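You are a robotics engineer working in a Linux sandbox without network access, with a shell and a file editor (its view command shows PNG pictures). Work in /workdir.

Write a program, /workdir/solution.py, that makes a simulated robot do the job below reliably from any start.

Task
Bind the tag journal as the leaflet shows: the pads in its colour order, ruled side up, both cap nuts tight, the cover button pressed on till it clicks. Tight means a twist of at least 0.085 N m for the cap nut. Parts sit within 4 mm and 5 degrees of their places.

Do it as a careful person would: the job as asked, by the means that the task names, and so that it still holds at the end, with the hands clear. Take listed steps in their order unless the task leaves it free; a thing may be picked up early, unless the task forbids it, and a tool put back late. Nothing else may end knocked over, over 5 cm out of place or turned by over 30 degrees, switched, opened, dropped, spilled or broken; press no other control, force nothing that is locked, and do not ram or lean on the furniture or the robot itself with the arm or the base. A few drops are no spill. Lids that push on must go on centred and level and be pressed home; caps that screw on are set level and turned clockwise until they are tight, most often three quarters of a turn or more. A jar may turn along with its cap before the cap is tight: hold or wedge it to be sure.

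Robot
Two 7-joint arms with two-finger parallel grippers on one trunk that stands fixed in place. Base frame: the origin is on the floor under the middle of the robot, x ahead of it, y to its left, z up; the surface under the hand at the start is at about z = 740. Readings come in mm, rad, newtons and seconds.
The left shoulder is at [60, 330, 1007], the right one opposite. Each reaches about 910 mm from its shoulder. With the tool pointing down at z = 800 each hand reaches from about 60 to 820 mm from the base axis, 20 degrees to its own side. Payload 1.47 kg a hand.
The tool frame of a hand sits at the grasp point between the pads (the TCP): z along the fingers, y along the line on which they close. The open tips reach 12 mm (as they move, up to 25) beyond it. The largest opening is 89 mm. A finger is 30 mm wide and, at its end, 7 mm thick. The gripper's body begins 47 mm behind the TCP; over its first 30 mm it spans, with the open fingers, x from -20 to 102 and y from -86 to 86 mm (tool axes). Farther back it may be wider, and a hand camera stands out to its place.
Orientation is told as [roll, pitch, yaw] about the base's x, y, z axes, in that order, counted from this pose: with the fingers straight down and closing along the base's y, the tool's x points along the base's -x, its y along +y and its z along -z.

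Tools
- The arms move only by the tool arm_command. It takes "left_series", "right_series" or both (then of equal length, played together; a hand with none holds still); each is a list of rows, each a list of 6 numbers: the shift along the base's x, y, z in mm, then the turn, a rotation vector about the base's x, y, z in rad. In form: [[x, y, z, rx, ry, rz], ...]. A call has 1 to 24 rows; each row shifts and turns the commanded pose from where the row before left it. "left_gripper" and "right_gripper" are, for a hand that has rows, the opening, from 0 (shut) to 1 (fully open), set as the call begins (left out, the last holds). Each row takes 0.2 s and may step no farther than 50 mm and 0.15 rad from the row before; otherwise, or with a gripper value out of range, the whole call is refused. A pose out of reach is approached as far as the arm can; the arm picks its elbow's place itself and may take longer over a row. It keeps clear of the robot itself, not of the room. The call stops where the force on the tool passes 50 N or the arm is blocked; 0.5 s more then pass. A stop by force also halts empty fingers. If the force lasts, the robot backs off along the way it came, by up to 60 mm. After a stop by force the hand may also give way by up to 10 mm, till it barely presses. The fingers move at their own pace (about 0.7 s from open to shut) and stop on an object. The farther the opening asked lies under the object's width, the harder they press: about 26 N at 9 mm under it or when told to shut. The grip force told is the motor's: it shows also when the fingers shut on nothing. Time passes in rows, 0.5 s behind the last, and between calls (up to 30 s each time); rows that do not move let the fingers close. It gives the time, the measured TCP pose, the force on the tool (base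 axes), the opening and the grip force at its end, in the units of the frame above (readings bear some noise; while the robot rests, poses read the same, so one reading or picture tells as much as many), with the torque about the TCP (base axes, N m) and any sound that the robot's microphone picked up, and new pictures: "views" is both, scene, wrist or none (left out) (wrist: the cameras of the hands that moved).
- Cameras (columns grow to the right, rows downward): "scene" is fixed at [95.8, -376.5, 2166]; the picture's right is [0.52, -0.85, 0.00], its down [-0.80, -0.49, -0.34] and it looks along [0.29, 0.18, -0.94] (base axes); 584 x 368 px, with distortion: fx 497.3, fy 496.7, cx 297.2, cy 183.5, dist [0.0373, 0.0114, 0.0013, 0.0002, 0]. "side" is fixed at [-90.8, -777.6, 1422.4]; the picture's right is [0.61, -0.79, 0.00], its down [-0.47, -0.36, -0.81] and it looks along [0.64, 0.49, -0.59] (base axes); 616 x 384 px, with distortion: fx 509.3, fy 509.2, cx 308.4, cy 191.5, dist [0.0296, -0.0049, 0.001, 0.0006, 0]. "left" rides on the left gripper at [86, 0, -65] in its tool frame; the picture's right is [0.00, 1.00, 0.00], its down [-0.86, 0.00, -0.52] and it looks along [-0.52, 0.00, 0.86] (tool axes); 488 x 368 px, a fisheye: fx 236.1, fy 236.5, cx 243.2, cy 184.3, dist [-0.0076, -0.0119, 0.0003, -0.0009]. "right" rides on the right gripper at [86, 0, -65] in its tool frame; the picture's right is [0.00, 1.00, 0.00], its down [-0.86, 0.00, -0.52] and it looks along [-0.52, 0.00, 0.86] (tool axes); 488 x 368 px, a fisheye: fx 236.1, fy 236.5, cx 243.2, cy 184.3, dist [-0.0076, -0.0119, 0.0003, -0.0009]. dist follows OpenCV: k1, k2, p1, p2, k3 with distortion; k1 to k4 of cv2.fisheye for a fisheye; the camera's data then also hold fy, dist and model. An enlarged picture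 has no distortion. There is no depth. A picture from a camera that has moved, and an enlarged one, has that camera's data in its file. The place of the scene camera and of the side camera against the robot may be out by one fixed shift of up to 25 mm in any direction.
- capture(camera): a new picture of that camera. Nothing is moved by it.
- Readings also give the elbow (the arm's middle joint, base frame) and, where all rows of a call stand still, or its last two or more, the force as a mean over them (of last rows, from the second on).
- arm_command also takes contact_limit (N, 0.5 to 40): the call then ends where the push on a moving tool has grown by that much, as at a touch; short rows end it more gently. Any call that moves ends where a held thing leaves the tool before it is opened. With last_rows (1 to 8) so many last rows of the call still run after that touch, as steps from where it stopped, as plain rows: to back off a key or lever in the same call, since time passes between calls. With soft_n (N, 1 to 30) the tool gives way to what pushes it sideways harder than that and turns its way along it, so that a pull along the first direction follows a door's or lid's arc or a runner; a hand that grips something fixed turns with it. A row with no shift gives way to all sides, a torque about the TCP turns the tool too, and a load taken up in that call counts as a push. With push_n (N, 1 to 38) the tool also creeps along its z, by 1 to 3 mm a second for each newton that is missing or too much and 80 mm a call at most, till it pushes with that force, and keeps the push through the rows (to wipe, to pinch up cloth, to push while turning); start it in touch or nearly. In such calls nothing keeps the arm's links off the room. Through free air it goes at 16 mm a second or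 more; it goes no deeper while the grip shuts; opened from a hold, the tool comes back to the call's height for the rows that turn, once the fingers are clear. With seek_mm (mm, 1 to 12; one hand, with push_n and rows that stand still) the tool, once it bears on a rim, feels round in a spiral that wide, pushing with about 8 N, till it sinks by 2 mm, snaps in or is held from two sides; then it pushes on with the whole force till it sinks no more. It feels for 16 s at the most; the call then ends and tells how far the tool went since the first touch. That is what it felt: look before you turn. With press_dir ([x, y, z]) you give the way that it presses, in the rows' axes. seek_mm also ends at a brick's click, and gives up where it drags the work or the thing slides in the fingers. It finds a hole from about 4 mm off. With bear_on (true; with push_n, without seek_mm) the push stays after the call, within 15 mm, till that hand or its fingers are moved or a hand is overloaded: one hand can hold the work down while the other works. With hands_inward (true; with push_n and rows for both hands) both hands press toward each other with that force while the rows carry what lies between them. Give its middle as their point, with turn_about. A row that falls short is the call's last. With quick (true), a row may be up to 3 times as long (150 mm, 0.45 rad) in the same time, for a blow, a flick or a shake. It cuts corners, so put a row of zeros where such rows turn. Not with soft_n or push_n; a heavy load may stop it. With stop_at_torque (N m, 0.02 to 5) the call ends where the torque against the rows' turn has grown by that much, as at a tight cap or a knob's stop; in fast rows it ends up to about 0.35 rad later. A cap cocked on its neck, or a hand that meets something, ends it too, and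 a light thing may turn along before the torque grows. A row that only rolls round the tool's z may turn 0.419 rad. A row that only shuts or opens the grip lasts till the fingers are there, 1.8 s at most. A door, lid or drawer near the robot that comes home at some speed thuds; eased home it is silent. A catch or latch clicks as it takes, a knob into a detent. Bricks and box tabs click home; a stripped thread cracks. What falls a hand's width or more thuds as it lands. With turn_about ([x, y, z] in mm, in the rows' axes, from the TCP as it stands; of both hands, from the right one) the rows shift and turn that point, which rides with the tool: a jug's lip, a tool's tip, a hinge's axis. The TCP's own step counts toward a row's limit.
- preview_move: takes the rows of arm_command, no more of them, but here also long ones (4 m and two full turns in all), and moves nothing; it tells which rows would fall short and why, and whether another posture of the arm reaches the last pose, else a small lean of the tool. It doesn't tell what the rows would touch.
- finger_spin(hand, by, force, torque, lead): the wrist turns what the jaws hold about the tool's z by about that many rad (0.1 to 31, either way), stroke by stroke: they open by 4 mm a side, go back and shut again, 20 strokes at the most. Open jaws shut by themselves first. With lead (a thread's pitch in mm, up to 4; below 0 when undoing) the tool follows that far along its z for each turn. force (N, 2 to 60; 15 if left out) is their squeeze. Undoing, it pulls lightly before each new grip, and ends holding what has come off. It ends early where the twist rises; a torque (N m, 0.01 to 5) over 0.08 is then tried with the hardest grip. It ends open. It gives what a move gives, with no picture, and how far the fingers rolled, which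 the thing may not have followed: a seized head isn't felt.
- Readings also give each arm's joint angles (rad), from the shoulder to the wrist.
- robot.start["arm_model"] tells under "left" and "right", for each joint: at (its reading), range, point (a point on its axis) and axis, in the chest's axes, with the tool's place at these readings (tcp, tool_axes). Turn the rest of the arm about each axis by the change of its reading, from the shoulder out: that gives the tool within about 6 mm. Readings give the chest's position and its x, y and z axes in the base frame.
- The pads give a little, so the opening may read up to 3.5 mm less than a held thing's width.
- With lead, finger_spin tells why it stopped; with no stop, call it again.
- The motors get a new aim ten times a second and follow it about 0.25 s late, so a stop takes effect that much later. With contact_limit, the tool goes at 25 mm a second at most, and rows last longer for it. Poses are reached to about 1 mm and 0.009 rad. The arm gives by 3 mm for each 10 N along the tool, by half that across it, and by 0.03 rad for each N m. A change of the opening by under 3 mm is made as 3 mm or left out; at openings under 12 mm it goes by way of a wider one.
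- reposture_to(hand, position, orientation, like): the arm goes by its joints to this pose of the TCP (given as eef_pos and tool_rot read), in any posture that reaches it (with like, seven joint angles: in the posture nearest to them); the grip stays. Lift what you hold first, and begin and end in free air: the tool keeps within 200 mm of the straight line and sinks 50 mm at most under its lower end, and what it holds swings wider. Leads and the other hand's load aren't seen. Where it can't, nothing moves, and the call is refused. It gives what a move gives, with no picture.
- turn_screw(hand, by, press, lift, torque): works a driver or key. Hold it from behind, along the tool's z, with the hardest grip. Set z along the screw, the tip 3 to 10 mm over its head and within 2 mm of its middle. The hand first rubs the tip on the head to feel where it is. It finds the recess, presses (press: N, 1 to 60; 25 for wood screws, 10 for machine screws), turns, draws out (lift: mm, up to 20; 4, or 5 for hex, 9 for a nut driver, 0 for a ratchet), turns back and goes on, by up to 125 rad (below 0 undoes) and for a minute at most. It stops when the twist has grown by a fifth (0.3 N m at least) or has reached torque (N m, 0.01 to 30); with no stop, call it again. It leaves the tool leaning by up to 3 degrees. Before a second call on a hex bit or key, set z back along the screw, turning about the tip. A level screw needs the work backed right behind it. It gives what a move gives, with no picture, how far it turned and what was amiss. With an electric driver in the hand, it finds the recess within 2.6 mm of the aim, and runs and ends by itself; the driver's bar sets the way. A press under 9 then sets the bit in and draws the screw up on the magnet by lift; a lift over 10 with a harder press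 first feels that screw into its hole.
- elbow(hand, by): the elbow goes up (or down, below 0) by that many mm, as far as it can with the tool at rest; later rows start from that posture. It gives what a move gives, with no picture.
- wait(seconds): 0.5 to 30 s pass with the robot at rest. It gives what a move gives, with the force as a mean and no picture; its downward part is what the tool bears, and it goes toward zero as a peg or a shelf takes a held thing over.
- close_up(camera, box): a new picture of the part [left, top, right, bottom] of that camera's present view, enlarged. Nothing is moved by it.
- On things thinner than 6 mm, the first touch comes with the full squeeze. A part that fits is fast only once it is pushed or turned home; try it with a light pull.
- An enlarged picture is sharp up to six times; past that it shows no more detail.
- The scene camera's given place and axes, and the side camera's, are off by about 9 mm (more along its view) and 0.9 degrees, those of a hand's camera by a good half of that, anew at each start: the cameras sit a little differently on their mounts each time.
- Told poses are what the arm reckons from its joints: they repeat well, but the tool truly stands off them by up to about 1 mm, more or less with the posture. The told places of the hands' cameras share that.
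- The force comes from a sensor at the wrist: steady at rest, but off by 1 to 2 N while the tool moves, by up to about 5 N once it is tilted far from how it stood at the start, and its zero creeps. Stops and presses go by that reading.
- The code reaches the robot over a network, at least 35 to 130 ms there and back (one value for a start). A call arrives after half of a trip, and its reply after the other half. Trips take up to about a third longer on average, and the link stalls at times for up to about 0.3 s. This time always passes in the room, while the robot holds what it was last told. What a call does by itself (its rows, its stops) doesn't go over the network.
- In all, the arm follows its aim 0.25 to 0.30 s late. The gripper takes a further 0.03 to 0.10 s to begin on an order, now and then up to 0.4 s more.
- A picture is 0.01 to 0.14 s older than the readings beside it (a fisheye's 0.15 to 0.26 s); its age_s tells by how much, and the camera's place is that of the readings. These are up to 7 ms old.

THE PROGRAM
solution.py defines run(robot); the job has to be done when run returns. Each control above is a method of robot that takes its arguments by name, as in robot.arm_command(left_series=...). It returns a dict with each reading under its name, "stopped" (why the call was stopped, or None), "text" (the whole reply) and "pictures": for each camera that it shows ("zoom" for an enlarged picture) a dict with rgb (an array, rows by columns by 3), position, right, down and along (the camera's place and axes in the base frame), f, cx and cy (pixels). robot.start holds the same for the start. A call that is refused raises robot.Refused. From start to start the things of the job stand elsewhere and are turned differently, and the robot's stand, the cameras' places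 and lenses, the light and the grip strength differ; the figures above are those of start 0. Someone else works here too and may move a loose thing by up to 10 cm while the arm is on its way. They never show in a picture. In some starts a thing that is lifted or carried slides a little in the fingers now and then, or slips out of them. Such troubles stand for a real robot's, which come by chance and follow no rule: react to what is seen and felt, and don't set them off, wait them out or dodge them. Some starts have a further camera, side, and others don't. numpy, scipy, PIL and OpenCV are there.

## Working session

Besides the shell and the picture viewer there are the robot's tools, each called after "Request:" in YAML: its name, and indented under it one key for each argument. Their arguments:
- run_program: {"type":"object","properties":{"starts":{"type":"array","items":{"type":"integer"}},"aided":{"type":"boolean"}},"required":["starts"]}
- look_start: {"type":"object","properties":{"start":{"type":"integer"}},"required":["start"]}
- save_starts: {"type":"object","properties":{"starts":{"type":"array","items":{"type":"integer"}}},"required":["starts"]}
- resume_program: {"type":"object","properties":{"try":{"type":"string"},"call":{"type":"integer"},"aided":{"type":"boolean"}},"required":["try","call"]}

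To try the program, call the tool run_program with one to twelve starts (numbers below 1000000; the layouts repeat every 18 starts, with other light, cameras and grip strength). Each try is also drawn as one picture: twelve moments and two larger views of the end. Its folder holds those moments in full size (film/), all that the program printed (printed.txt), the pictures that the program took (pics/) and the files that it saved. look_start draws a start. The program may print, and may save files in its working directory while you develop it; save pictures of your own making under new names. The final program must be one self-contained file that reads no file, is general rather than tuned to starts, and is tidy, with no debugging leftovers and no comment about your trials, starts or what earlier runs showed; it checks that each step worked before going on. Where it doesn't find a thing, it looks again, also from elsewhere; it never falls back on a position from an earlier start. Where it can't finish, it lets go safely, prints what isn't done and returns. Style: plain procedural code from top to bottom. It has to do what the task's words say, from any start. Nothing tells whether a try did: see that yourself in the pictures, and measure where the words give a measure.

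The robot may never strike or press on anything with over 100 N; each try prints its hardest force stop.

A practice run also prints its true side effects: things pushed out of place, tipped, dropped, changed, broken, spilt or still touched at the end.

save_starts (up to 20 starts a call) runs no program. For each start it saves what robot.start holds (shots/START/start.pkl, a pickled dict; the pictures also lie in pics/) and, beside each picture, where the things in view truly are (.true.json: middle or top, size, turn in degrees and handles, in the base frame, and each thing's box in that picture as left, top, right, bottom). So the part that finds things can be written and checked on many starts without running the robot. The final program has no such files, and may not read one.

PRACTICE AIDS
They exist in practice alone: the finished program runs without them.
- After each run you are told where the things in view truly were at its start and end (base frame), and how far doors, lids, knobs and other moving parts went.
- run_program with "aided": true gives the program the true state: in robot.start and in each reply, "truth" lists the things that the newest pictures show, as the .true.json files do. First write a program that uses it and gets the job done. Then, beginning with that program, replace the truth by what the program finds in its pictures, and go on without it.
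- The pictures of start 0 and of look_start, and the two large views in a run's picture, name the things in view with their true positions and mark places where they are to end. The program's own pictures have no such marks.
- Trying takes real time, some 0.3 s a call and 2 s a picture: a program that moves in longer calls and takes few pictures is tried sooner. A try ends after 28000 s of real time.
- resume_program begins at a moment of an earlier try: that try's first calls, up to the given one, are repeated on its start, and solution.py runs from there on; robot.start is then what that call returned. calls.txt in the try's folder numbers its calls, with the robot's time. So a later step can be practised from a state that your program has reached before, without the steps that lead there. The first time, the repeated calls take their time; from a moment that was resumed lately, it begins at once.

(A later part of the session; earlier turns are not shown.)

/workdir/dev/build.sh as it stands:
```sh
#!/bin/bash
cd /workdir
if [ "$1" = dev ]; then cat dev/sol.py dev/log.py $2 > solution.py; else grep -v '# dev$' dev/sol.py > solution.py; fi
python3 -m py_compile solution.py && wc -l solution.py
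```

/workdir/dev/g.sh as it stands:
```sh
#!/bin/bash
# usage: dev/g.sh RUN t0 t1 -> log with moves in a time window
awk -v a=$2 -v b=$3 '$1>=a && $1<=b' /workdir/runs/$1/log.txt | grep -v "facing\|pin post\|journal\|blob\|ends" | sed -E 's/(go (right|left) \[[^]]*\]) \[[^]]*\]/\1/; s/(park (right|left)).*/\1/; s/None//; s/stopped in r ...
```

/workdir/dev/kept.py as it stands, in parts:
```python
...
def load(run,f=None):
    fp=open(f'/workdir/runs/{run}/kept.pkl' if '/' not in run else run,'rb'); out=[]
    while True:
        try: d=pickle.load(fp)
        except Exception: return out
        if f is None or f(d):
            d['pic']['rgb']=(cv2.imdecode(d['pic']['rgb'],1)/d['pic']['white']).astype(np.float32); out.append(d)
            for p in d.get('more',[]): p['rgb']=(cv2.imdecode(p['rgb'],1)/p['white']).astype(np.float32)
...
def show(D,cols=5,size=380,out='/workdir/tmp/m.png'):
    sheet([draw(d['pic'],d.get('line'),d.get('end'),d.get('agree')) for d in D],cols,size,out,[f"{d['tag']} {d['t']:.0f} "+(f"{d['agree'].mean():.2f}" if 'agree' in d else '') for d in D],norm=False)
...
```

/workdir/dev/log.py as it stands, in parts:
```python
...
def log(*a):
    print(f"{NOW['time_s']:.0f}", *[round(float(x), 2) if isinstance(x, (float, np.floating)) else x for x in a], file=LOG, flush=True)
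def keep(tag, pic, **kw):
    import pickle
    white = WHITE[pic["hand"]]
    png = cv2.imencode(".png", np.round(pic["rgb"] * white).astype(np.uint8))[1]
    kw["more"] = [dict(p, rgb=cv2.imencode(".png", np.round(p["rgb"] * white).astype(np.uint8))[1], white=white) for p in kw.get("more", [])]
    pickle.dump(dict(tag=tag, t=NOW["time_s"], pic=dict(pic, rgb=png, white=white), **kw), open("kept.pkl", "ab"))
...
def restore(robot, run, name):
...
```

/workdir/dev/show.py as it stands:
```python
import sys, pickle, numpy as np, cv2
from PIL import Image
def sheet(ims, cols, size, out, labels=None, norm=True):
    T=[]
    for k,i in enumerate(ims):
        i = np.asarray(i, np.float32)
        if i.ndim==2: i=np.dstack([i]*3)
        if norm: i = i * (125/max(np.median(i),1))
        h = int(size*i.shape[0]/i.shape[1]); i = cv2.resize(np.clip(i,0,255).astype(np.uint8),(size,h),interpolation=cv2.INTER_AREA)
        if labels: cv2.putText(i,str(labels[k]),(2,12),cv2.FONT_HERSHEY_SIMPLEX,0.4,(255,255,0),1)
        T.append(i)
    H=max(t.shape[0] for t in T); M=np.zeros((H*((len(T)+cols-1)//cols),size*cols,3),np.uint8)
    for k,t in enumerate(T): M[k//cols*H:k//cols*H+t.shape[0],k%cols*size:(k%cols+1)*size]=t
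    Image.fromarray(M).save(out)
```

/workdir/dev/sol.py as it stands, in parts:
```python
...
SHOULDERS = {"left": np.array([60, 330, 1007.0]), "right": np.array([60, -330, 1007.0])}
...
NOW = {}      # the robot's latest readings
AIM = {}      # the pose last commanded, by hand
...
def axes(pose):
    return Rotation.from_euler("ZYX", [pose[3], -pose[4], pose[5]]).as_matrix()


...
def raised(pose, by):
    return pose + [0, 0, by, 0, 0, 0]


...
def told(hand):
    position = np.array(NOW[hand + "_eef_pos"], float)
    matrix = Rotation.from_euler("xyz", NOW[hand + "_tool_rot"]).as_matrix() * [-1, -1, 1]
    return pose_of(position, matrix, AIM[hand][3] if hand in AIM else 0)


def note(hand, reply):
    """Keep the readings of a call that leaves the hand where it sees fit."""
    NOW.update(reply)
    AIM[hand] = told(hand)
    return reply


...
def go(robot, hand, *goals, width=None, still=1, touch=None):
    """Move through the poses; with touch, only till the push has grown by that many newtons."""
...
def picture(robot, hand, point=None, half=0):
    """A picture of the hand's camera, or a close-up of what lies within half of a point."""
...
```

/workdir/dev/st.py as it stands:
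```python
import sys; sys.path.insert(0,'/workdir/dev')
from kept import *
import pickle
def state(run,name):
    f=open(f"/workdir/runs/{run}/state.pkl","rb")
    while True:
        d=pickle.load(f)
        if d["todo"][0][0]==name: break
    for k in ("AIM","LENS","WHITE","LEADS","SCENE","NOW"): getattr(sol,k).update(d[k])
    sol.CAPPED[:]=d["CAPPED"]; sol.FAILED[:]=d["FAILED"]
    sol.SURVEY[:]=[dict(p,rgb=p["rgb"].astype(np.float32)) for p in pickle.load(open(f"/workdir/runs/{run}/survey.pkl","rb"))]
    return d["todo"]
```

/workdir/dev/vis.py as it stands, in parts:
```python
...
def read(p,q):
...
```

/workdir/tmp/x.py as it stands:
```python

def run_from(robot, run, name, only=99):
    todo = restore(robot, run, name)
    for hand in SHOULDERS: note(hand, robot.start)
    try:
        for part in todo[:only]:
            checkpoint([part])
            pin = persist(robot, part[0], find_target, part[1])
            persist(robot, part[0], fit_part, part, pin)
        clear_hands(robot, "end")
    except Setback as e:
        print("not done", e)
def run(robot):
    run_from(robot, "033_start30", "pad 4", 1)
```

View /workdir/tmp/m.png

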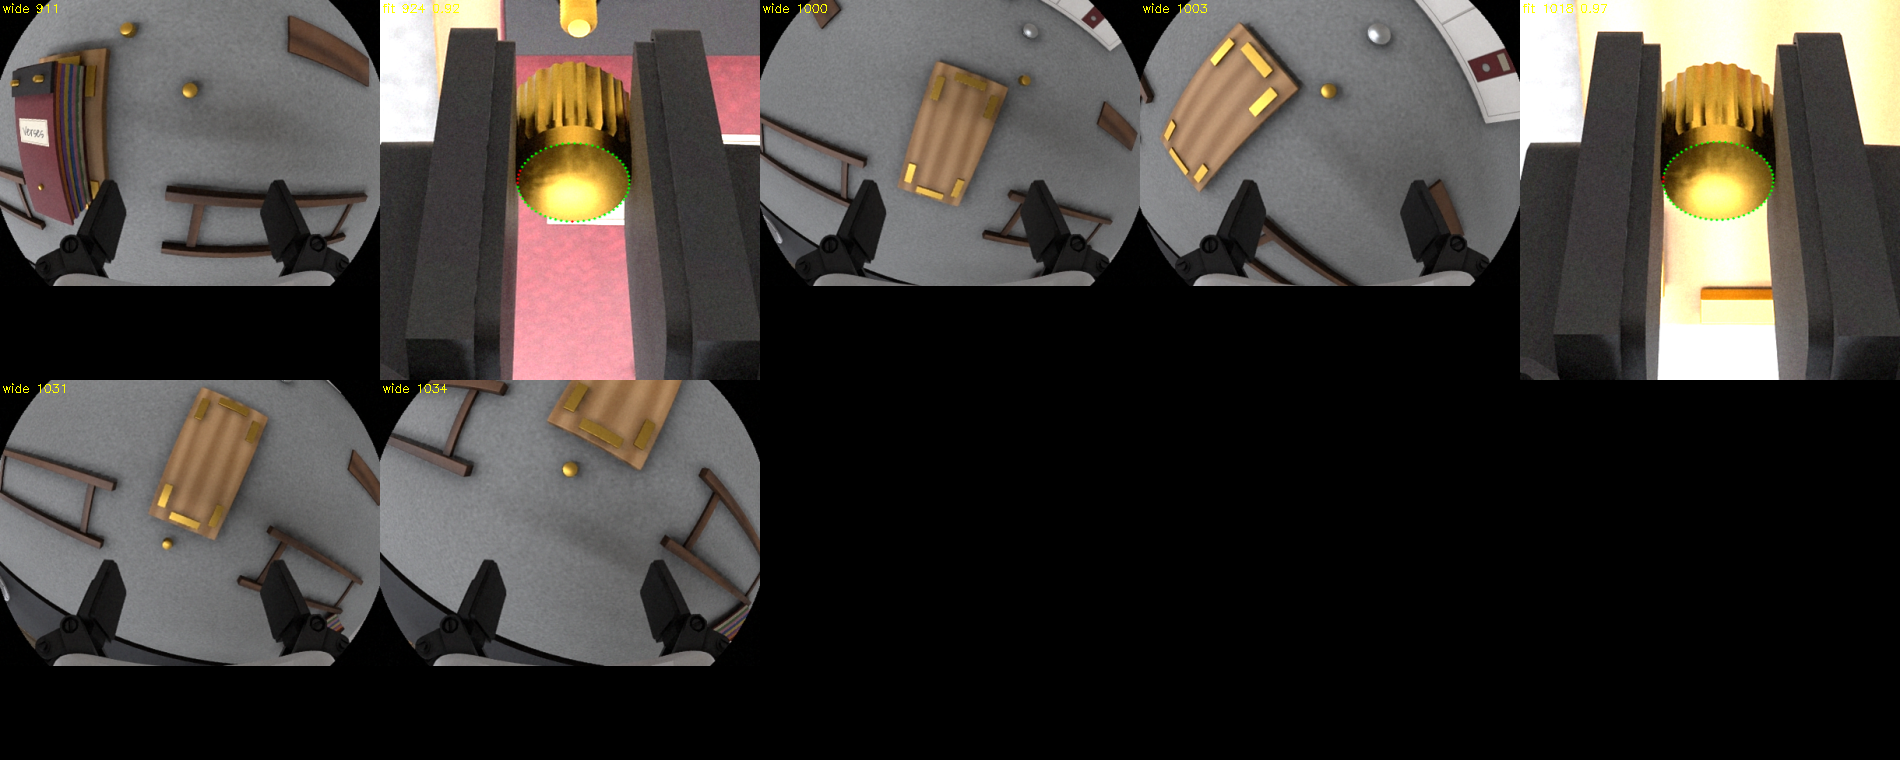

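```bash
cd /workdir && for r in 036_start2 036_start5; do grep -n "SETBACK .* nut it\|SETBACK .*nut the" runs/$r/log.txt | head -2; done; for r in runs/03[36]*; do echo $r; grep "spin\|seated nut\|lower\|in hand nut\|line up" $r/log.txt | awk '/in hand nut/{on=1; printf "\n%s ",$1; s=$0; gsub(/.*in hand nut/,"",s); gsub(/[][]/," ",s); split(s,a," "); printf "h(%s %s %s t%s r%s) ",a[1],a[2],a[3],a[5],a[6]} on&&/lower/{printf "low %s ",$3} on&&/ spin/{s=$0; match(s,/rolled: [0-9.]+/); printf "%s%s ",substr(s,RSTART+8,4), (index(s,"nothing")?"N":index(s,"torque asked")?"T":"")} on&&/seated nut/{printf "S%s",$NF; on=0}'; done | grep -v '^$'
```

```text
691:1002 SETBACK first cap nut it is not down on the strip
889:1306 SETBACK second cap nut it is not found
854:1759 SETBACK second cap nut it does not get tight
runs/033_start28
928 h(-0.57 0.6 -17.83 t0.02 r-0.) low 1.57 12.0 12.0 12.0 1.48T 2.00 S0.92
1371 h(-1.23 0.56 -17.46 t0.01 r-0.) low 4.14 
1378 h(-1.88 0.61 -17.41 t-0.02 r-0.02) low 1.21 12.0 12.0 12.0 1.60T 0.80T S1.0runs/033_start30
1800 h(0.43 0.65 -16.64 t-0. r-0.) low -0.34 12.0 12.0 12.0 1.62T 0.01T S0.92runs/033_start31
804 h(-0.66 -0.36 -16.71 t0.01 r0.) low 0.09 12.0 12.0 12.0 1.48T 2.00 S0.9runs/033_start33
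runs/033_start34
834 h(-0.22 0.04 -16.27 t0. r-0.) low 0.03 12.0 12.0 12.0 1.51T 2.00 S0.93
1080 h(-0.49 -0.39 -16.66 t0. r0.) low -0.66 12.0 12.0 12.0 1.64T 2.00 S0.98runs/033_start35
1171 h(-1.57 1.14 -15.88 t-0. r0.) low -0.18 12.0 12.0 12.0 2.02T 0.01T S0.93runs/036_start0
924 h(-0.65 0.01 -16.92 t0.01 r-0.) low 0.38 12.0 0.0'N 
1018 h(0.57 -0.02 -16.46 t0. r0.) low -4.96 
1108 h(-0.57 -0.03 -16.95 t0. r0.) low -5.35 
1155 h(-0.66 0.15 -16.77 t0. r0.) low -4.47 
1198 h(-0.64 -0.22 -16.74 t0. r0.) low -5.13 
1248 h(0.4 -0.05 -17.39 t0. r0.01) low -5.09 
1296 h(-0.45 0.15 -16.05 t-0. r0.01) low -5.75 
1340 h(-0.89 0.05 -16.78 t0.01 r0.) low -5.18 
1386 h(-0.27 0.09 -16.87 t-0. r0.) low -5.47 
1429 h(0.49 0.07 -16.31 t0.01 r0.) low -5.31 runs/036_start1
runs/036_start2
820 h(-0.03 0.79 -17.03 t0.01 r0.) low -0.13 12.0 12.0 12.0 1.06T 1.78T S0.47runs/036_start3
609 h(0.42 0.2 -16.88 t0.01 r-0.) low -0.08 12.0 12.0 12.0 1.06T 2.00 S0.97
831 h(-0.26 0.11 -17.55 t0.01 r-0.) low -0.35 12.0 12.0 12.0 1.62T 2.00 S1.0runs/036_start4
626 h(0.05 -0.74 -16.35 t0. r0.01) low 0.35 12.0 12.0 12.0 1.64T 0.82T S0.87
859 h(-0.1 -0.88 -15.82 t0. r-0.) low 0.18 12.0 12.0 12.0 1.06T 0.92T S1.0runs/036_start5
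1015 h(-1.13 0.48 -14.99 t0.01 r0.) low 1.61 12.0 12.0 12.0 0.82T 0.29T S0.9
1321 h(-1.2 0.36 -16.48 t0. r0.) low 1.83 12.0 12.0 12.0 12.0 12.0 9.91 9.40 5.42 
1961 h(-1.19 0.49 -17.15 t0.01 r-0.) low 4.55 
1969 h(-1.19 0.46 -17.13 t-0.02 r0.) low 1.27 12.0 12.0 12.0 1.08T 0.01T S0.98runs/036_start6
1158 h(0.09 -0.95 -16.82 t0.01 r-0.) low -0.11 12.0 12.0 12.0 1.50T 0.03T S1.0runs/036_start7
928 h(0.31 -0.15 -16.55 t0.01 r-0.01) low 0.95 12.0 12.0 12.0 1.04 0.29T 2.00 S0.92
```

```bash
cd /workdir && dev/g.sh 036_start5 1318 1790 260 | sed "s/'chest axes[^']*'//" | head -44; grep "spin" runs/036_start7/log.txt | sed -E "s/'chest (axes|position).*\]\]', //" | cut -c1-260 | sed -n '4,5p'; dev/g.sh 036_start2 995 1030 200 | sed "s/'chest axes[^']*'//"; python3 - <<'E'
exec(open('/workdir/dev/st.py').read())
D=load('036_start5',lambda d:1320<d['t']<1330 or 1759<d['t']<1790 and d['tag']=='wide')+load('036_start2',lambda d:1000<d['t']<1030)[:4]
show(D[:10])
E
```

```text
1321 go right 679.3 -269.4 858.2 0 0 0 13.7 0.3 1.3 0.5 
1321 in hand nut -1.2 0.36 -16.48 0 0 0 -0.36 0.5 0.38 0 0 0 0.97 
1322 go right 680 -269.3 849.8 0 0.01 0 13.7 0.4 0.7 0.7 
1323 go right 679.9 -269.1 849.7 0 0.01 0 13.7 0.4 0.8 0.7 
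1323 line up -0.05 0.23 9.23 0 0.01 0 
1324 go right 679.2 -268.3 842.3 0.01 0.01 0 13.7 0.6 3.0 -4.1 TOUCH 
1324 lower 1.83 True
1326 go right 678.9 -268.1 842.7 0 0.01 0 22.0 0.7 0.6 0.2 
1327 go right 679.8 -269.4 838.7 0 0 0 22.0 0.3 0.9 0.2 
1372 spin 0.1 677 -267.6 837.5 -2.57 0.01 0 0.0  'fingers rolled: 12.008' 'strokes: 5' 
1373 go right 678.8 -269.3 836.7 -2.57 0.01 0 22.0 0.1 0.5 0.1 
1427 spin 0.1 677.8 -267.9 834.2 -2.01 0 0 0.1  'fingers rolled: 12.008' 'strokes: 5' 
1428 go right 678.8 -269.6 836.4 -2.01 0 0 22.0 -0.2 0.9 0.0 
1477 spin 0.1 677.9 -267 834.3 -1.45 0 0.01 0.1  'fingers rolled: 12.008' 'strokes: 5' 
1478 go right 678.6 -268.9 836.4 -1.45 0 0 22.0 0.0 0.6 0.3 
1527 spin 0.1 677.5 -267.4 834.4 0.88 0 0.01 0.1  'fingers rolled: 12.008' 'strokes: 6' 
1528 go right 679 -269 836.5 0.88 0 0 22.0 -0.1 0.7 0.1 
1577 spin 0.1 677 -266.8 834.9 0.32 0 0 0.1  'fingers rolled: 12.008' 'strokes: 6' 
1578 go right 678.6 -268.3 836.1 0.32 0 0 22.0 -0.3 1.0 0.7 
1648 spin 0.1 676.6 -266.4 834.5 0.83 0 0 0.0  'fingers rolled: 9.913' 'strokes: 10' 
1649 go right 678.5 -268.8 836.2 0.83 0 0 22.0 -0.4 0.8 0.1 
1710 spin 0.1 677.4 -267.5 834.7 0.81 0.01 0.01 0.1  'fingers rolled: 9.407' 'strokes: 8' 
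1711 go right 678 -268.8 835.9 0.81 0 0 22.0 -0.2 1.1 0.3 
1759 spin 0.1 677.3 -268.1 834.5 0.4 0.01 0.01 0.1 'fingers rolled: 5.428' 'strokes: 7' 'stopped: it turns too hard or the strokes slip at about 0.08 N m' 
1759 SETBACK second cap nut it does not get tight
1760 go right 676.9 -267.7 935.1 0.41 0.01 0.01 12.9 -0.4 0.9 0.3 
1762 park right
1766 go right 608.4 -279.6 902 0.1 0.25 0 88.9 -0.6 0.5 0.1 
1766 inspect second cap nut 678.61 -268.94 815 array 700.61 -236.94 759 0 array 590.61 -279.94 815 0 
1769 go right 631.6 -251.3 845.3 0.15 0.25 0 88.9 -0.3 0.4 0.3 
1769 inspect second cap nut 700.61 -236.94 759 array 699.61 -266.94 815 0 array 567.61 -208.94 759 0 
1771 go right 630.1 -277.5 844.9 0.1 0.25 0 88.9 -0.6 0.6 0.5 
1771 inspect second cap nut 699.61 -266.94 759 array 699.61 -232.94 748 0 array 606.61 -277.94 815 0 
1774 go right 536.6 -289.2 901.5 0.09 0.25 0 88.9 -0.3 0.6 0.2 
1774 inspect second cap nut 606.61 -277.94 815 array 565.61 -282.94 815 0 array 669.61 -285.94 815 0 
1776 go right 496.2 -292.5 901.2 0.09 0.25 0 88.9 -0.2 0.6 0.1 
1776 inspect second cap nut 565.61 -282.94 815 array 546.61 -286.94 759 0 
1778 go right 476.7 -296.4 845.4 0.09 0.25 0 88.9 -0.4 0.6 0.4 
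1778 inspect second cap nut 546.61 -286.94 759 array 547.61 -286.94 759 0 array 534.61 -261.94 759 0 array 534.61 -232.94 748 0 
1780 go right 458.3 -248.5 845.4 0.09 0.25 0 88.9 -0.6 0.8 0.2 
1783 go right 465.7 -275.5 844.8 0.14 0.25 0 88.9 -0.2 0.6 0.1 
1783 inspect second cap nut 534.61 -261.94 759 array 534.61 -261.94 759 0 array 535.61 -234.94 748 0 
1785 go right 443.6 -228.5 845.2 0.14 0.25 0 88.9 -0.2 0.4 0.1 
1788 go right 467.2 -252 845.2 0.2 0.25 0 88.9 -0.5 0.2 0.3 
801 spin 0.1 [ 628.6  -181.9   835.2    -0.22   -0.     -0.  ] 0.1 ['fingers rolled: 1.623', 'strokes: 4', 'stopped: the twist at the wrist rose to the torque asked for']
811 spin 0.15 [ 628.6  -181.9   836.1    -2.22   -0.     -0.  ] 0.1 ['fingers rolled: 2.007', 'strokes: 2']
1001 spin 0.15 677.1 -280.6 835.7 -1.86 0 0 0.1 'fingers rolled: 1.78' 'strokes: 3' 'stopped: the twist at the wrist rose to the torque asked for' 
1002 go right 678.2 -280 839.9 -1.86 0 0 26.0 -0.6 0.2 0.1 
1002 seated nut -0.03 0.74 -1.51 0 0 0 0.47
1002 SETBACK first cap nut it is not down on the strip
1004 go right 678.3 -280.2 935.2 -1.86 0 0 26.0 -0.5 0.1 0.3 
1007 park right
1011 go right 611.4 -289 901.5 0.09 0.25 0 88.8 -0.3 0.3 0.2 
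1011 inspect first cap nut 678.33 -280.23 815 array 677.33 -282.23 815 0 array 668.33 -261.23 759 0 array 699.33 -336.23 759 0 
1013 go right 591.7 -242.4 901.2 0.09 0.25 0 88.8 -0.2 0.2 0.3 
1013 stance nut 0.01 0.09 677.19 -281.47 820.31 0 0 0 
1013 measure nut 677.31 -281.33 820.17 0 0 0 0.77 0.78 0.77 0.77 
1015 go right 677.4 -281.6 866.5 0 0 0.01 25.6 -0.5 0.2 0.1 
1018 go right 677.3 -281.2 836.2 0.01 0 0 25.6 -0.2 0.5 0.4 
1018 go right 676.8 -281 836.8 0 0 0 21.6 -0.6 0.3 0.2 
1030 spin 0.1 677.4 -282.1 837.2 0.23 0 0 0.1 'fingers rolled: 0.035' 'strokes: 2' 'stopped: the twist at the wrist rose to the torque asked for' 
```

View /workdir/tmp/m.png

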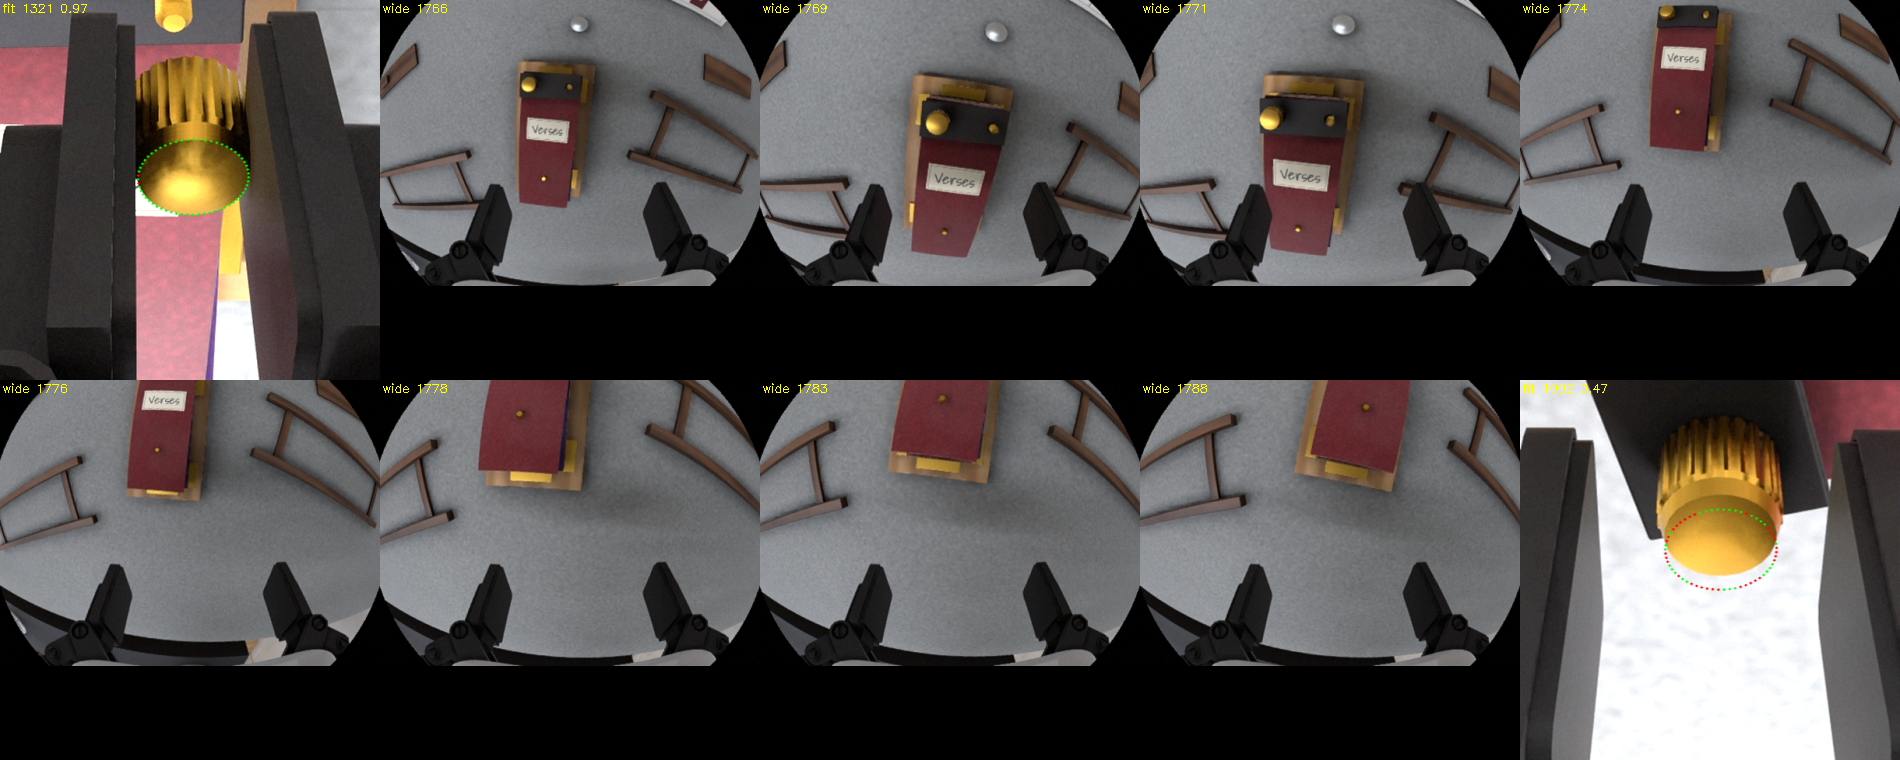

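```bash
cd /workdir && awk '($2>=923 && $2<=976)' runs/036_start0/calls.txt; awk '($2>=1320 && $2<=1373)' runs/036_start5/calls.txt; ls -la runs/036_start0/film | head -20; cat > dev/x_nut.py <<'E'
def snap(robot, post, tag):
    pic = picture(robot, "right", np.r_[post[:2], 818], 22)
    keep("snap", pic)
    log("snap", tag, told("right"), NOW["right_width"], NOW["right_wrist_force"], [ (t.get("name"), t.get("middle")) for t in robot.capture(camera="right").get("truth", []) if "nut" in str(t.get("name"))])
def run(robot):
    restore(robot, RUN, NAME)
    for hand in SHOULDERS: note(hand, robot.start)
    post = np.array(POST)
    snap(robot, post, "start")
    for k in range(4):
        r = note("right", robot.finger_spin(hand="right", by=TURN[k], force=15, torque=0.1, lead=0.8))
        log(r["text"].split("\n")[-3:])
        snap(robot, post, "spin")
E
(cat dev/x_nut.py; echo 'RUN,NAME,POST,TURN="036_start0","first cap nut",[628.5,-130.5],[0.1,2,2.4,2.4]') > tmp/x.py; dev/build.sh dev tmp/x.py
```

```text
530 924.1 s arm_command
531 924.2 s close_up
532 925.4 s arm_command
533 926.7 s arm_command
534 928.1 s arm_command
535 929.2 s arm_command
536 974.3 s finger_spin
537 975.4 s arm_command
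676 1320.8 s arm_command
677 1320.9 s close_up
678 1322.0 s arm_command
679 1323.0 s arm_command
680 1324.2 s arm_command
681 1326.1 s arm_command
682 1327.1 s arm_command
683 1371.8 s finger_spin
684 1372.9 s arm_command
total 3016
drwxr-xr-x 2 agent agent   4096 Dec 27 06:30 .
drwxr-xr-x 4 agent agent   4096 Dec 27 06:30 ..
-rw-r--r-- 1 agent agent 279139 Jan  1  1970 00_0s.png
-rw-r--r-- 1 agent agent 248464 Jan  1  1970 01_43s.png
-rw-r--r-- 1 agent agent 252097 Jan  1  1970 02_99s.png
-rw-r--r-- 1 agent agent 251775 Jan  1  1970 03_146s.png
-rw-r--r-- 1 agent agent 248833 Jan  1  1970 04_232s.png
-rw-r--r-- 1 agent agent 253927 Jan  1  1970 05_327s.png
-rw-r--r-- 1 agent agent 247748 Jan  1  1970 06_502s.png
-rw-r--r-- 1 agent agent 246244 Jan  1  1970 07_694s.png
-rw-r--r-- 1 agent agent 245823 Jan  1  1970 08_858s.png
-rw-r--r-- 1 agent agent 249459 Jan  1  1970 09_1027s.png
-rw-r--r-- 1 agent agent 248215 Jan  1  1970 10_1265s.png
-rw-r--r-- 1 agent agent 283941 Jan  1  1970 11_1453s.png
1198 solution.py
```

Request:
resume_program:
  try: "runs/036_start0"
  call: 535
  aided: true

```text
start 0: the program ran to its end; ended at 972 s after 14 calls; force stops 0; side effects: none; picture: runs/037_start0/film.png
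truly, at the start (base frame, mm): paper pad middle [437.0, 167.0, 757.0], turned -89.0 degrees; paper pad middle [467.0, -392.0, 757.0], turned -92.0 degrees; paper pad middle [449.0, -9.0, 757.0], turned -86.0 degrees; paper pad middle [434.0, 255.0, 757.0], turned -89.0 degrees; paper pad middle [460.0, -567.0, 757.0], turned -92.0 degrees; paper pad middle [472.0, -304.0, 757.0], turned -91.0 degrees; paper pad middle [441.0, 79.0, 757.0], turned -89.0 degrees; cover board middle [463.0, -480.0, 758.0], turned -92.0 degrees; binding strip middle [753.0, 178.0, 756.0], turned -126.0 degrees; cap nut middle [676.0, -216.0, 747.0], turned -22.0 degrees; cap nut middle [710.0, -657.0, 747.0], turned 145.0 degrees; cover button middle [747.0, -202.0, 746.0], turned -111.0 degrees; paper rest middle [438.0, 123.0, 747.0], turned -88.0 degrees; back board middle [565.0, -150.0, 783.0], turned -90.0 degrees; fittings board middle [732.0, 149.0, 747.0], turned -126.0 degrees; paper rest middle [462.0, -435.0, 747.0], turned -92.0 degrees
truly, at the end (base frame, mm): paper pad middle [565.0, -148.0, 759.0], turned -90.0 degrees; paper pad middle [566.0, -148.0, 765.0], turned -91.0 degrees; paper pad middle [564.0, -149.0, 771.0], turned -90.0 degrees; paper pad middle [566.0, -149.0, 777.0], turned -90.0 degrees; paper pad middle [565.0, -148.0, 782.0], turned -91.0 degrees; paper pad middle [565.0, -149.0, 788.0], turned -90.0 degrees; paper pad middle [565.0, -148.0, 794.0], turned -91.0 degrees; cover board middle [565.0, -148.0, 801.0], turned -91.0 degrees; binding strip middle [626.0, -149.0, 804.0], turned 90.0 degrees; cap nut middle [676.0, -216.0, 747.0], turned -22.0 degrees; cap nut middle [620.0, -140.0, 813.0], turned -66.0 degrees; cover button middle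 [747.0, -202.0, 746.0], turned -111.0 degrees; back board middle [565.0, -149.0, 783.0], turned -90.0 degrees; leaflet middle [907.0, -148.0, 873.0], turned -90.0 degrees; fittings board middle [732.0, 149.0, 747.0], turned -126.0 degrees; paper rest middle [438.0, 123.0, 747.0], turned -88.0 degrees
```

```bash
cd /workdir && sed -E "s/'chest (axes|position).*\]\]', //" runs/037_start0/log.txt | cut -c1-260; python3 dev/kept.py 037_start0 0 9999
```

```text
929 snap start [ 627.8 -130.5  837.7    0.    -0.     0. ] 22.0 [-0.3, 0.5, -0.5] [('cap nut', None), ('cap nut', None)]
934 ['fingers rolled: 0.105', 'strokes: 1']
934 snap spin [ 628.  -130.1  837.8   -0.1    0.    -0. ] 27.5 [-0.1, 0.2, -0.2] [('cap nut', None), ('cap nut', None)]
942 ['fingers rolled: 2.007', 'strokes: 2']
942 snap spin [ 628.3  -131.2   837.8    -2.09   -0.      0.  ] 26.5 [-0.1, 0.4, -0.3] [('cap nut', None), ('cap nut', None)]
957 ['fingers rolled: 2.409', 'strokes: 2']
957 snap spin [ 627.1  -131.3   838.5    -2.41    0.      0.  ] 21.2 [-0.3, 0.3, -0.4] [('cap nut', None), ('cap nut', None)]
971 ['fingers rolled: 2.409', 'strokes: 2']
971 snap spin [ 626.7  -131.5   840.3    -2.72    0.01    0.  ] 22.0 [-0.2, 0.4, 0.0] [('cap nut', None), ('cap nut', None)]
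```

View /workdir/tmp/m.png

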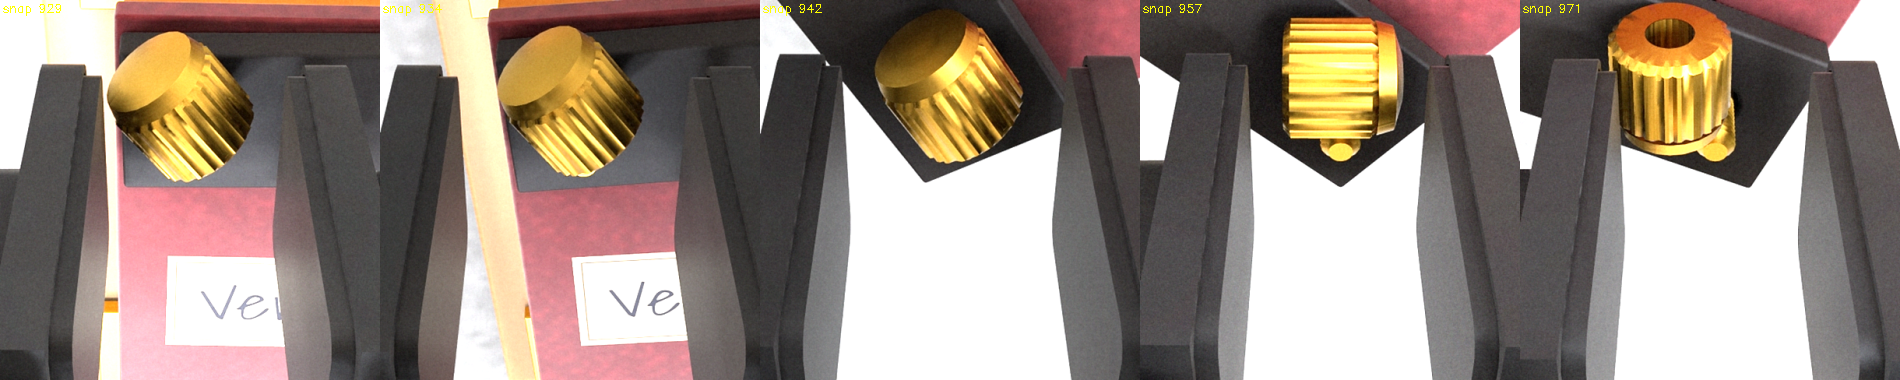

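```bash
cd /workdir && python3 - <<'E'
import glob,re,numpy as np
np.set_printoptions(suppress=True,precision=1)
def nums(s): return [float(x) for x in re.findall(r'-?\d+\.?\d*',s)]
for f in sorted(glob.glob('runs/0[23][3-9]_*/log.txt')):
    L=open(f).read().split('\n')
    for i,l in enumerate(L):
        if ' lower ' in l and 'True' in l and any('in hand nut' in x for x in L[max(0,i-9):i]):
            a,b=L[i-1],L[i+1]
            pa=re.findall(r'\[([^]]*)\]',a); pb=re.findall(r'\[([^]]*)\]',b)
            if len(pb)<3: continue
            nxt=[x for x in L[i:i+30] if ' spin ' in x]
            print(f[5:-8],l.split()[0],'h',l.split()[2],'F',pa[2],'then',np.array(nums(pb[0])[:3])-nums(pa[0])[:3],'w',b.split(']')[2].split()[0], 'spins',len([x for x in nxt if 'spin 0.1 ' in x]))
E
grep -m1 -A0 "TOUCH\|as much as was asked" runs/036_start0/log.txt | cut -c100-400; grep -n "push_n\|finger_spin" dev/e7.py
```

```text
025_start5 600 h 1.14 F 0.2, 0.0, 1.3 then [-0.1 -0.7  0.1] w 22.0 spins 0
025_start5 820 h 1.22 F 0.4, 0.5, 0.6 then [-0.1 -1.  -0.1] w 22.0 spins 0
026_start21 551 h -0.15 F -0.2, -0.3, 0.6 then [ 0.5 -0.2 -0.3] w 22.0 spins 0
026_start21 738 h -0.18 F -0.3, -0.4, 0.7 then [0. 0. 0.] w 22.0 spins 0
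026_start26 686 h -0.6 F -0.7, -0.3, -0.2 then [0.  0.3 0. ] w 22.1 spins 0
026_start26 886 h 0.07 F -0.4, -0.1, -3.5 then [ 0.1 -0.2  2. ] w 22.1 spins 0
026_start27 595 h -0.64 F 0.7, 0.6, -0.1 then [ 0.1 -0.9 -0.1] w 22.1 spins 0
026_start27 788 h -0.53 F 1.1, 0.7, -0.6 then [0. 0. 0.] w 22.1 spins 0
026_start28 633 h 0.24 F -0.3, -2.0, 0.4 then [-0.6  1.   0. ] w 21.9 spins 0
026_start28 836 h 0.91 F 0.1, -1.9, -2.8 then [0.4 0.4 2.1] w 21.9 spins 0
026_start29 546 h 0.07 F -0.1, 0.1, -2.4 then [0.5 1.3 1. ] w 21.8 spins 0
026_start29 742 h -0.51 F 1.5, -1.1, -1.6 then [0.4 0.7 1.9] w 21.8 spins 0
026_start34 506 h -0.68 F 0.1, -0.7, 0.5 then [0. 0. 0.] w 22.1 spins 0
026_start34 700 h -0.55 F 0.4, -0.3, 0.7 then [-0.2  1.   0.2] w 22.1 spins 0
026_start35 516 h -0.97 F -0.7, 0.0, 0.8 then [0. 0. 0.] w 22.0 spins 0
026_start35 712 h -0.63 F -0.8, -0.2, 1.0 then [0. 0. 0.] w 22.0 spins 0
026_start43 425 h -0.12 F -0.2, -0.8, -1.7 then [ 1.  -0.4  1.1] w 22.1 spins 0
026_start43 619 h -0.76 F 0.5, -0.6, 0.8 then [0. 0. 0.] w 22.1 spins 0
026_start51 649 h -0.39 F -1.1, -0.7, -0.5 then [0. 0. 0.] w 22.1 spins 0
026_start51 848 h -0.57 F -0.9, -0.5, -0.3 then [ 0.5 -0.9  0.1] w 22.1 spins 0
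028_start31 678 h 0.33 F -0.2, -0.7, 0.5 then [0.1 0.1 0. ] w 22.0 spins 0
029_start28 1083 h 0.36 F 0.4, -2.3, -0.1 then [ 0.1  1.4 -0.2] w 21.9 spins 0
029_start34 1414 h -0.4 F 0.0, -0.6, 1.0 then [0. 0. 0.] w 22.1 spins 0
029_start34 1792 h -0.15 F 0.3, -0.5, 1.8 then [-0.1  1.1  0. ] w 22.1 spins 0
033_start28 933 h 1.57 F 0.2, -1.8, -3.2 then [0.6 1.2 1.6] w 21.9 spins 4
033_start28 1373 h 4.14 F 0.2, -0.8, -0.6 then [-83.9  -6.8  31.4] w 13.5 spins 4
033_start28 1380 h 1.21 F -0.2, -1.0, -3.5 then [1.2 0.4 1.8] w 21.9 spins 4
033_start30 1805 h -0.34 F -0.2, 0.2, -2.4 then [0.4 0.7 1.7] w 22.1 spins 4
033_start31 807 h 0.09 F -0.8, -0.9, 0.3 then [0. 0. 0.] w 22.0 spins 4
033_start34 841 h 0.03 F 0.5, -1.0, 0.8 then [0.  0.1 0. ] w 22.1 spins 4
033_start34 1084 h -0.66 F 0.2, -0.8, 1.3 then [0.1 0.  0.1] w 22.1 spins 4
033_start35 1173 h -0.18 F 0.0, 0.2, -2.9 then [0.1 0.7 1.9] w 22.0 spins 4
036_start0 927 h 0.38 F -1.0, -1.0, -3.1 then [0.1 0.5 1.9] w 22.0 spins 2
036_start2 822 h -0.13 F -0.1, 0.1, 0.7 then [0.3 1.2 0. ] w 22.0 spins 5
036_start3 615 h -0.08 F -0.6, -0.2, 0.4 then [-0.1  0.  -0.2] w 21.9 spins 4
036_start3 838 h -0.35 F -0.7, 0.5, 0.9 then [0.1 0.  0. ] w 21.9 spins 4
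036_start4 629 h 0.35 F -0.6, -0.6, -2.7 then [0.6 0.1 1.7] w 22.1 spins 4
036_start4 862 h 0.18 F 0.6, 0.4, 0.5 then [0. 0. 0.] w 22.1 spins 4
036_start5 1017 h 1.61 F -0.6, 2.0, -3.0 then [ 0.8 -0.3  2.1] w 22.0 spins 4
036_start5 1324 h 1.83 F 0.6, 3.0, -4.1 then [-0.3  0.2  0.4] w 22.0 spins 8
036_start5 1964 h 4.55 F -0.9, 0.2, 0.9 then [-88.6  -2.6  35.4] w 13.7 spins 4
036_start5 1975 h 1.27 F -1.1, 0.4, 0.9 then [0. 0. 0.] w 22.0 spins 4
036_start6 1162 h -0.11 F 0.4, 0.3, 0.2 then [0. 0. 0.] w 22.0 spins 4
036_start7 931 h 0.95 F -0.4, 0.0, -1.3 then [0.7 0.3 1.9] w 22.5 spins 5
8   0.71] 56.0 [0.3, 0.0, 0.5] stopped in row 14 (right hand): the force on the tool changed by as much as was asked; the commanded pose now  []
28:            r = note(robot.finger_spin(hand=H, by=12, force=15, torque=0.12, lead=0.8)); say(r); print(told(H)); sync(H)
41:        r = note(robot.arm_command(right_series=[[0.0] * 6] * 6, push_n=n)); say(r); print("button bottom", told(H)[2] - 27.7); sync(H)
```

```bash
cd /workdir && cat > dev/x_nut.py <<'E'
def snap(robot, post, tag):
    pic = picture(robot, "right", np.r_[post[:2], 818], 22)
    keep("snap", pic)
    T = [t for t in robot.capture(camera="right").get("truth", []) if "nut" in str(t.get("name"))]
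    log("snap", tag, told("right"), NOW["right_width"], NOW["right_wrist_force"], NOW["right_wrist_torque"], [{k: v for k, v in t.items() if k not in ("name", "box", "size")} for t in T if np.linalg.norm(np.array([v for k, v in t.items() if "mid" in k or "cent" in k or "pos" in k][0][:2]) - post) < 20])
def run(robot):
    restore(robot, RUN, NAME)
    for hand in SHOULDERS: note(hand, robot.start)
    post = np.array(POST)
    snap(robot, post, "start")
    note("right", robot.arm_command(right_series=[[0.0] * 6] * 6, push_n=5))
    snap(robot, post, "pushed")
    for k in range(2):
        about = np.r_[post - told("right")[:2], 0] * 0 + np.r_[(axes(told("right")) @ [HX, 0, 0])[:2], 0]
        note("right", robot.arm_command(right_series=[[0, 0, 0, 0, 0, -0.14]] * 9, push_n=5, turn_about=about.tolist()))
        log(NOW["stopped"])
        snap(robot, post, "turned")
    go(robot, "right", width=22, still=3)
    snap(robot, post, "released")
    go(robot, "right", width=5, still=4)
    go(robot, "right", raised(AIM["right"], 4), still=4)
    snap(robot, post, "pulled")
E
(cat dev/x_nut.py; echo 'RUN,NAME,POST,HX="036_start0","first cap nut",[628.5,-130.5],-0.65') > tmp/x.py; dev/build.sh dev tmp/x.py; python3 -c "
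import json,glob; f=glob.glob('/workdir/shots/*/pics/*right*.true.json')[0]; d=json.load(open(f)); print((d if isinstance(d,list) else list(d.values())[0])[0])"
```

```text
1207 solution.pyTraceback (most recent call last):
  File "<string>", line 2, in <module>
    import json,glob; f=glob.glob('/workdir/shots/*/pics/*right*.true.json')[0]; d=json.load(open(f)); print((d if isinstance(d,list) else list(d.values())[0])[0])
                                                                                                             ~~~~~~~~~~~~~~~~~~~~~~~~~~~~~~~~~~~~~~~~~~~~~~~~~~^^^
TypeError: 'float' object is not subscriptable
```

Request:
resume_program:
  try: "runs/036_start0"
  call: 533
  aided: true

```text
start 0: the program ran to its end; ended at 941 s after 18 calls; force stops 0; side effects: journal nut is still touched; picture: runs/038_start0/film.png
truly, at the start (base frame, mm): paper pad middle [437.0, 167.0, 757.0], turned -89.0 degrees; paper pad middle [467.0, -392.0, 757.0], turned -92.0 degrees; paper pad middle [449.0, -9.0, 757.0], turned -86.0 degrees; paper pad middle [434.0, 255.0, 757.0], turned -89.0 degrees; paper pad middle [460.0, -567.0, 757.0], turned -92.0 degrees; paper pad middle [472.0, -304.0, 757.0], turned -91.0 degrees; paper pad middle [441.0, 79.0, 757.0], turned -89.0 degrees; cover board middle [463.0, -480.0, 758.0], turned -92.0 degrees; binding strip middle [753.0, 178.0, 756.0], turned -126.0 degrees; cap nut middle [676.0, -216.0, 747.0], turned -22.0 degrees; cap nut middle [710.0, -657.0, 747.0], turned 145.0 degrees; cover button middle [747.0, -202.0, 746.0], turned -111.0 degrees; paper rest middle [438.0, 123.0, 747.0], turned -88.0 degrees; back board middle [565.0, -150.0, 783.0], turned -90.0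 degrees; fittings board middle [732.0, 149.0, 747.0], turned -126.0 degrees; paper rest middle [462.0, -435.0, 747.0], turned -92.0 degrees
truly, at the end (base frame, mm): paper pad middle [566.0, -148.0, 759.0], turned -90.0 degrees; paper pad middle [567.0, -148.0, 765.0], turned -91.0 degrees; paper pad middle [566.0, -149.0, 771.0], turned -90.0 degrees; paper pad middle [567.0, -149.0, 777.0], turned -90.0 degrees; paper pad middle [566.0, -148.0, 783.0], turned -91.0 degrees; paper pad middle [566.0, -148.0, 789.0], turned -90.0 degrees; paper pad middle [566.0, -147.0, 795.0], turned -91.0 degrees; cover board middle [566.0, -148.0, 802.0], turned -91.0 degrees; binding strip middle [627.0, -149.0, 804.0], turned 90.0 degrees; cap nut middle [676.0, -216.0, 747.0], turned -22.0 degrees; cap nut middle [628.0, -131.0, 818.0], turned 111.0 degrees; cover button middle [747.0, -202.0, 746.0], turned -111.0 degrees; back board middle [566.0, -149.0, 784.0], turned -90.0 degrees; leaflet middle [907.0, -148.0, 873.0], turned -90.0 degrees; fittings board middle [732.0, 149.0, 747.0], turned -126.0 degrees; paper rest middle [438.0, 123.0, 747.0], turned -88.0 degrees
```

```bash
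cd /workdir && cut -c1-260 runs/038_start0/log.txt | grep -v "  go"; python3 - <<'E'
exec(open('/workdir/dev/st.py').read())
show(load('038_start0'),6,300)
E
```

```text
927 snap start [ 628.9 -131.3  841.4    0.    -0.     0. ] 13.5 [-1.0, -1.0, -3.1] [-0.06, -0.11, 0.01] [{'centre': [628.0, -130.0, 822.0], 'yaw': -105.0, 'tilt': 0, 'foot_top_z': [815.0, 829.0]}]
929 snap pushed [ 629.5 -130.7  840.4    0.    -0.    -0. ] 13.5 [-2.1, -1.9, 4.9] [-0.06, 0.02, 0.01] [{'centre': [628.0, -131.0, 818.0], 'yaw': -105.0, 'tilt': 0, 'foot_top_z': [811.0, 825.0]}]
932 None
932 snap turned [ 628.3  -132.1   840.3    -1.26    0.     -0.  ] 13.5 [-3.6, -2.8, 5.3] [-0.06, 0.03, 0.03] [{'centre': [628.0, -131.0, 818.0], 'yaw': -177.0, 'tilt': 0, 'foot_top_z': [811.0, 825.0]}]
934 None
934 snap turned [ 626.8  -131.6   840.     -2.51    0.01   -0.  ] 13.5 [-3.8, -1.4, 3.8] [-0.07, 0.02, 0.03] [{'centre': [628.0, -131.0, 818.0], 'yaw': 111.0, 'tilt': 0, 'foot_top_z': [811.0, 825.0]}]
937 snap released [ 626.6  -132.    840.1    -2.52    0.01   -0.01] 22.0 [-0.3, 0.1, -0.3] [-0.01, -0.06, 0.01] [{'centre': [628.0, -131.0, 818.0], 'yaw': 111.0, 'tilt': 0, 'foot_top_z': [811.0, 825.0]}]
940 snap pulled [ 626.9  -131.9   840.     -2.52    0.01   -0.  ] 13.5 [-3.7, -1.7, -0.3] [-0.08, 0.04, 0.01] [{'centre': [628.0, -131.0, 818.0], 'yaw': 111.0, 'tilt': 0, 'foot_top_z': [811.0, 825.0]}]
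```

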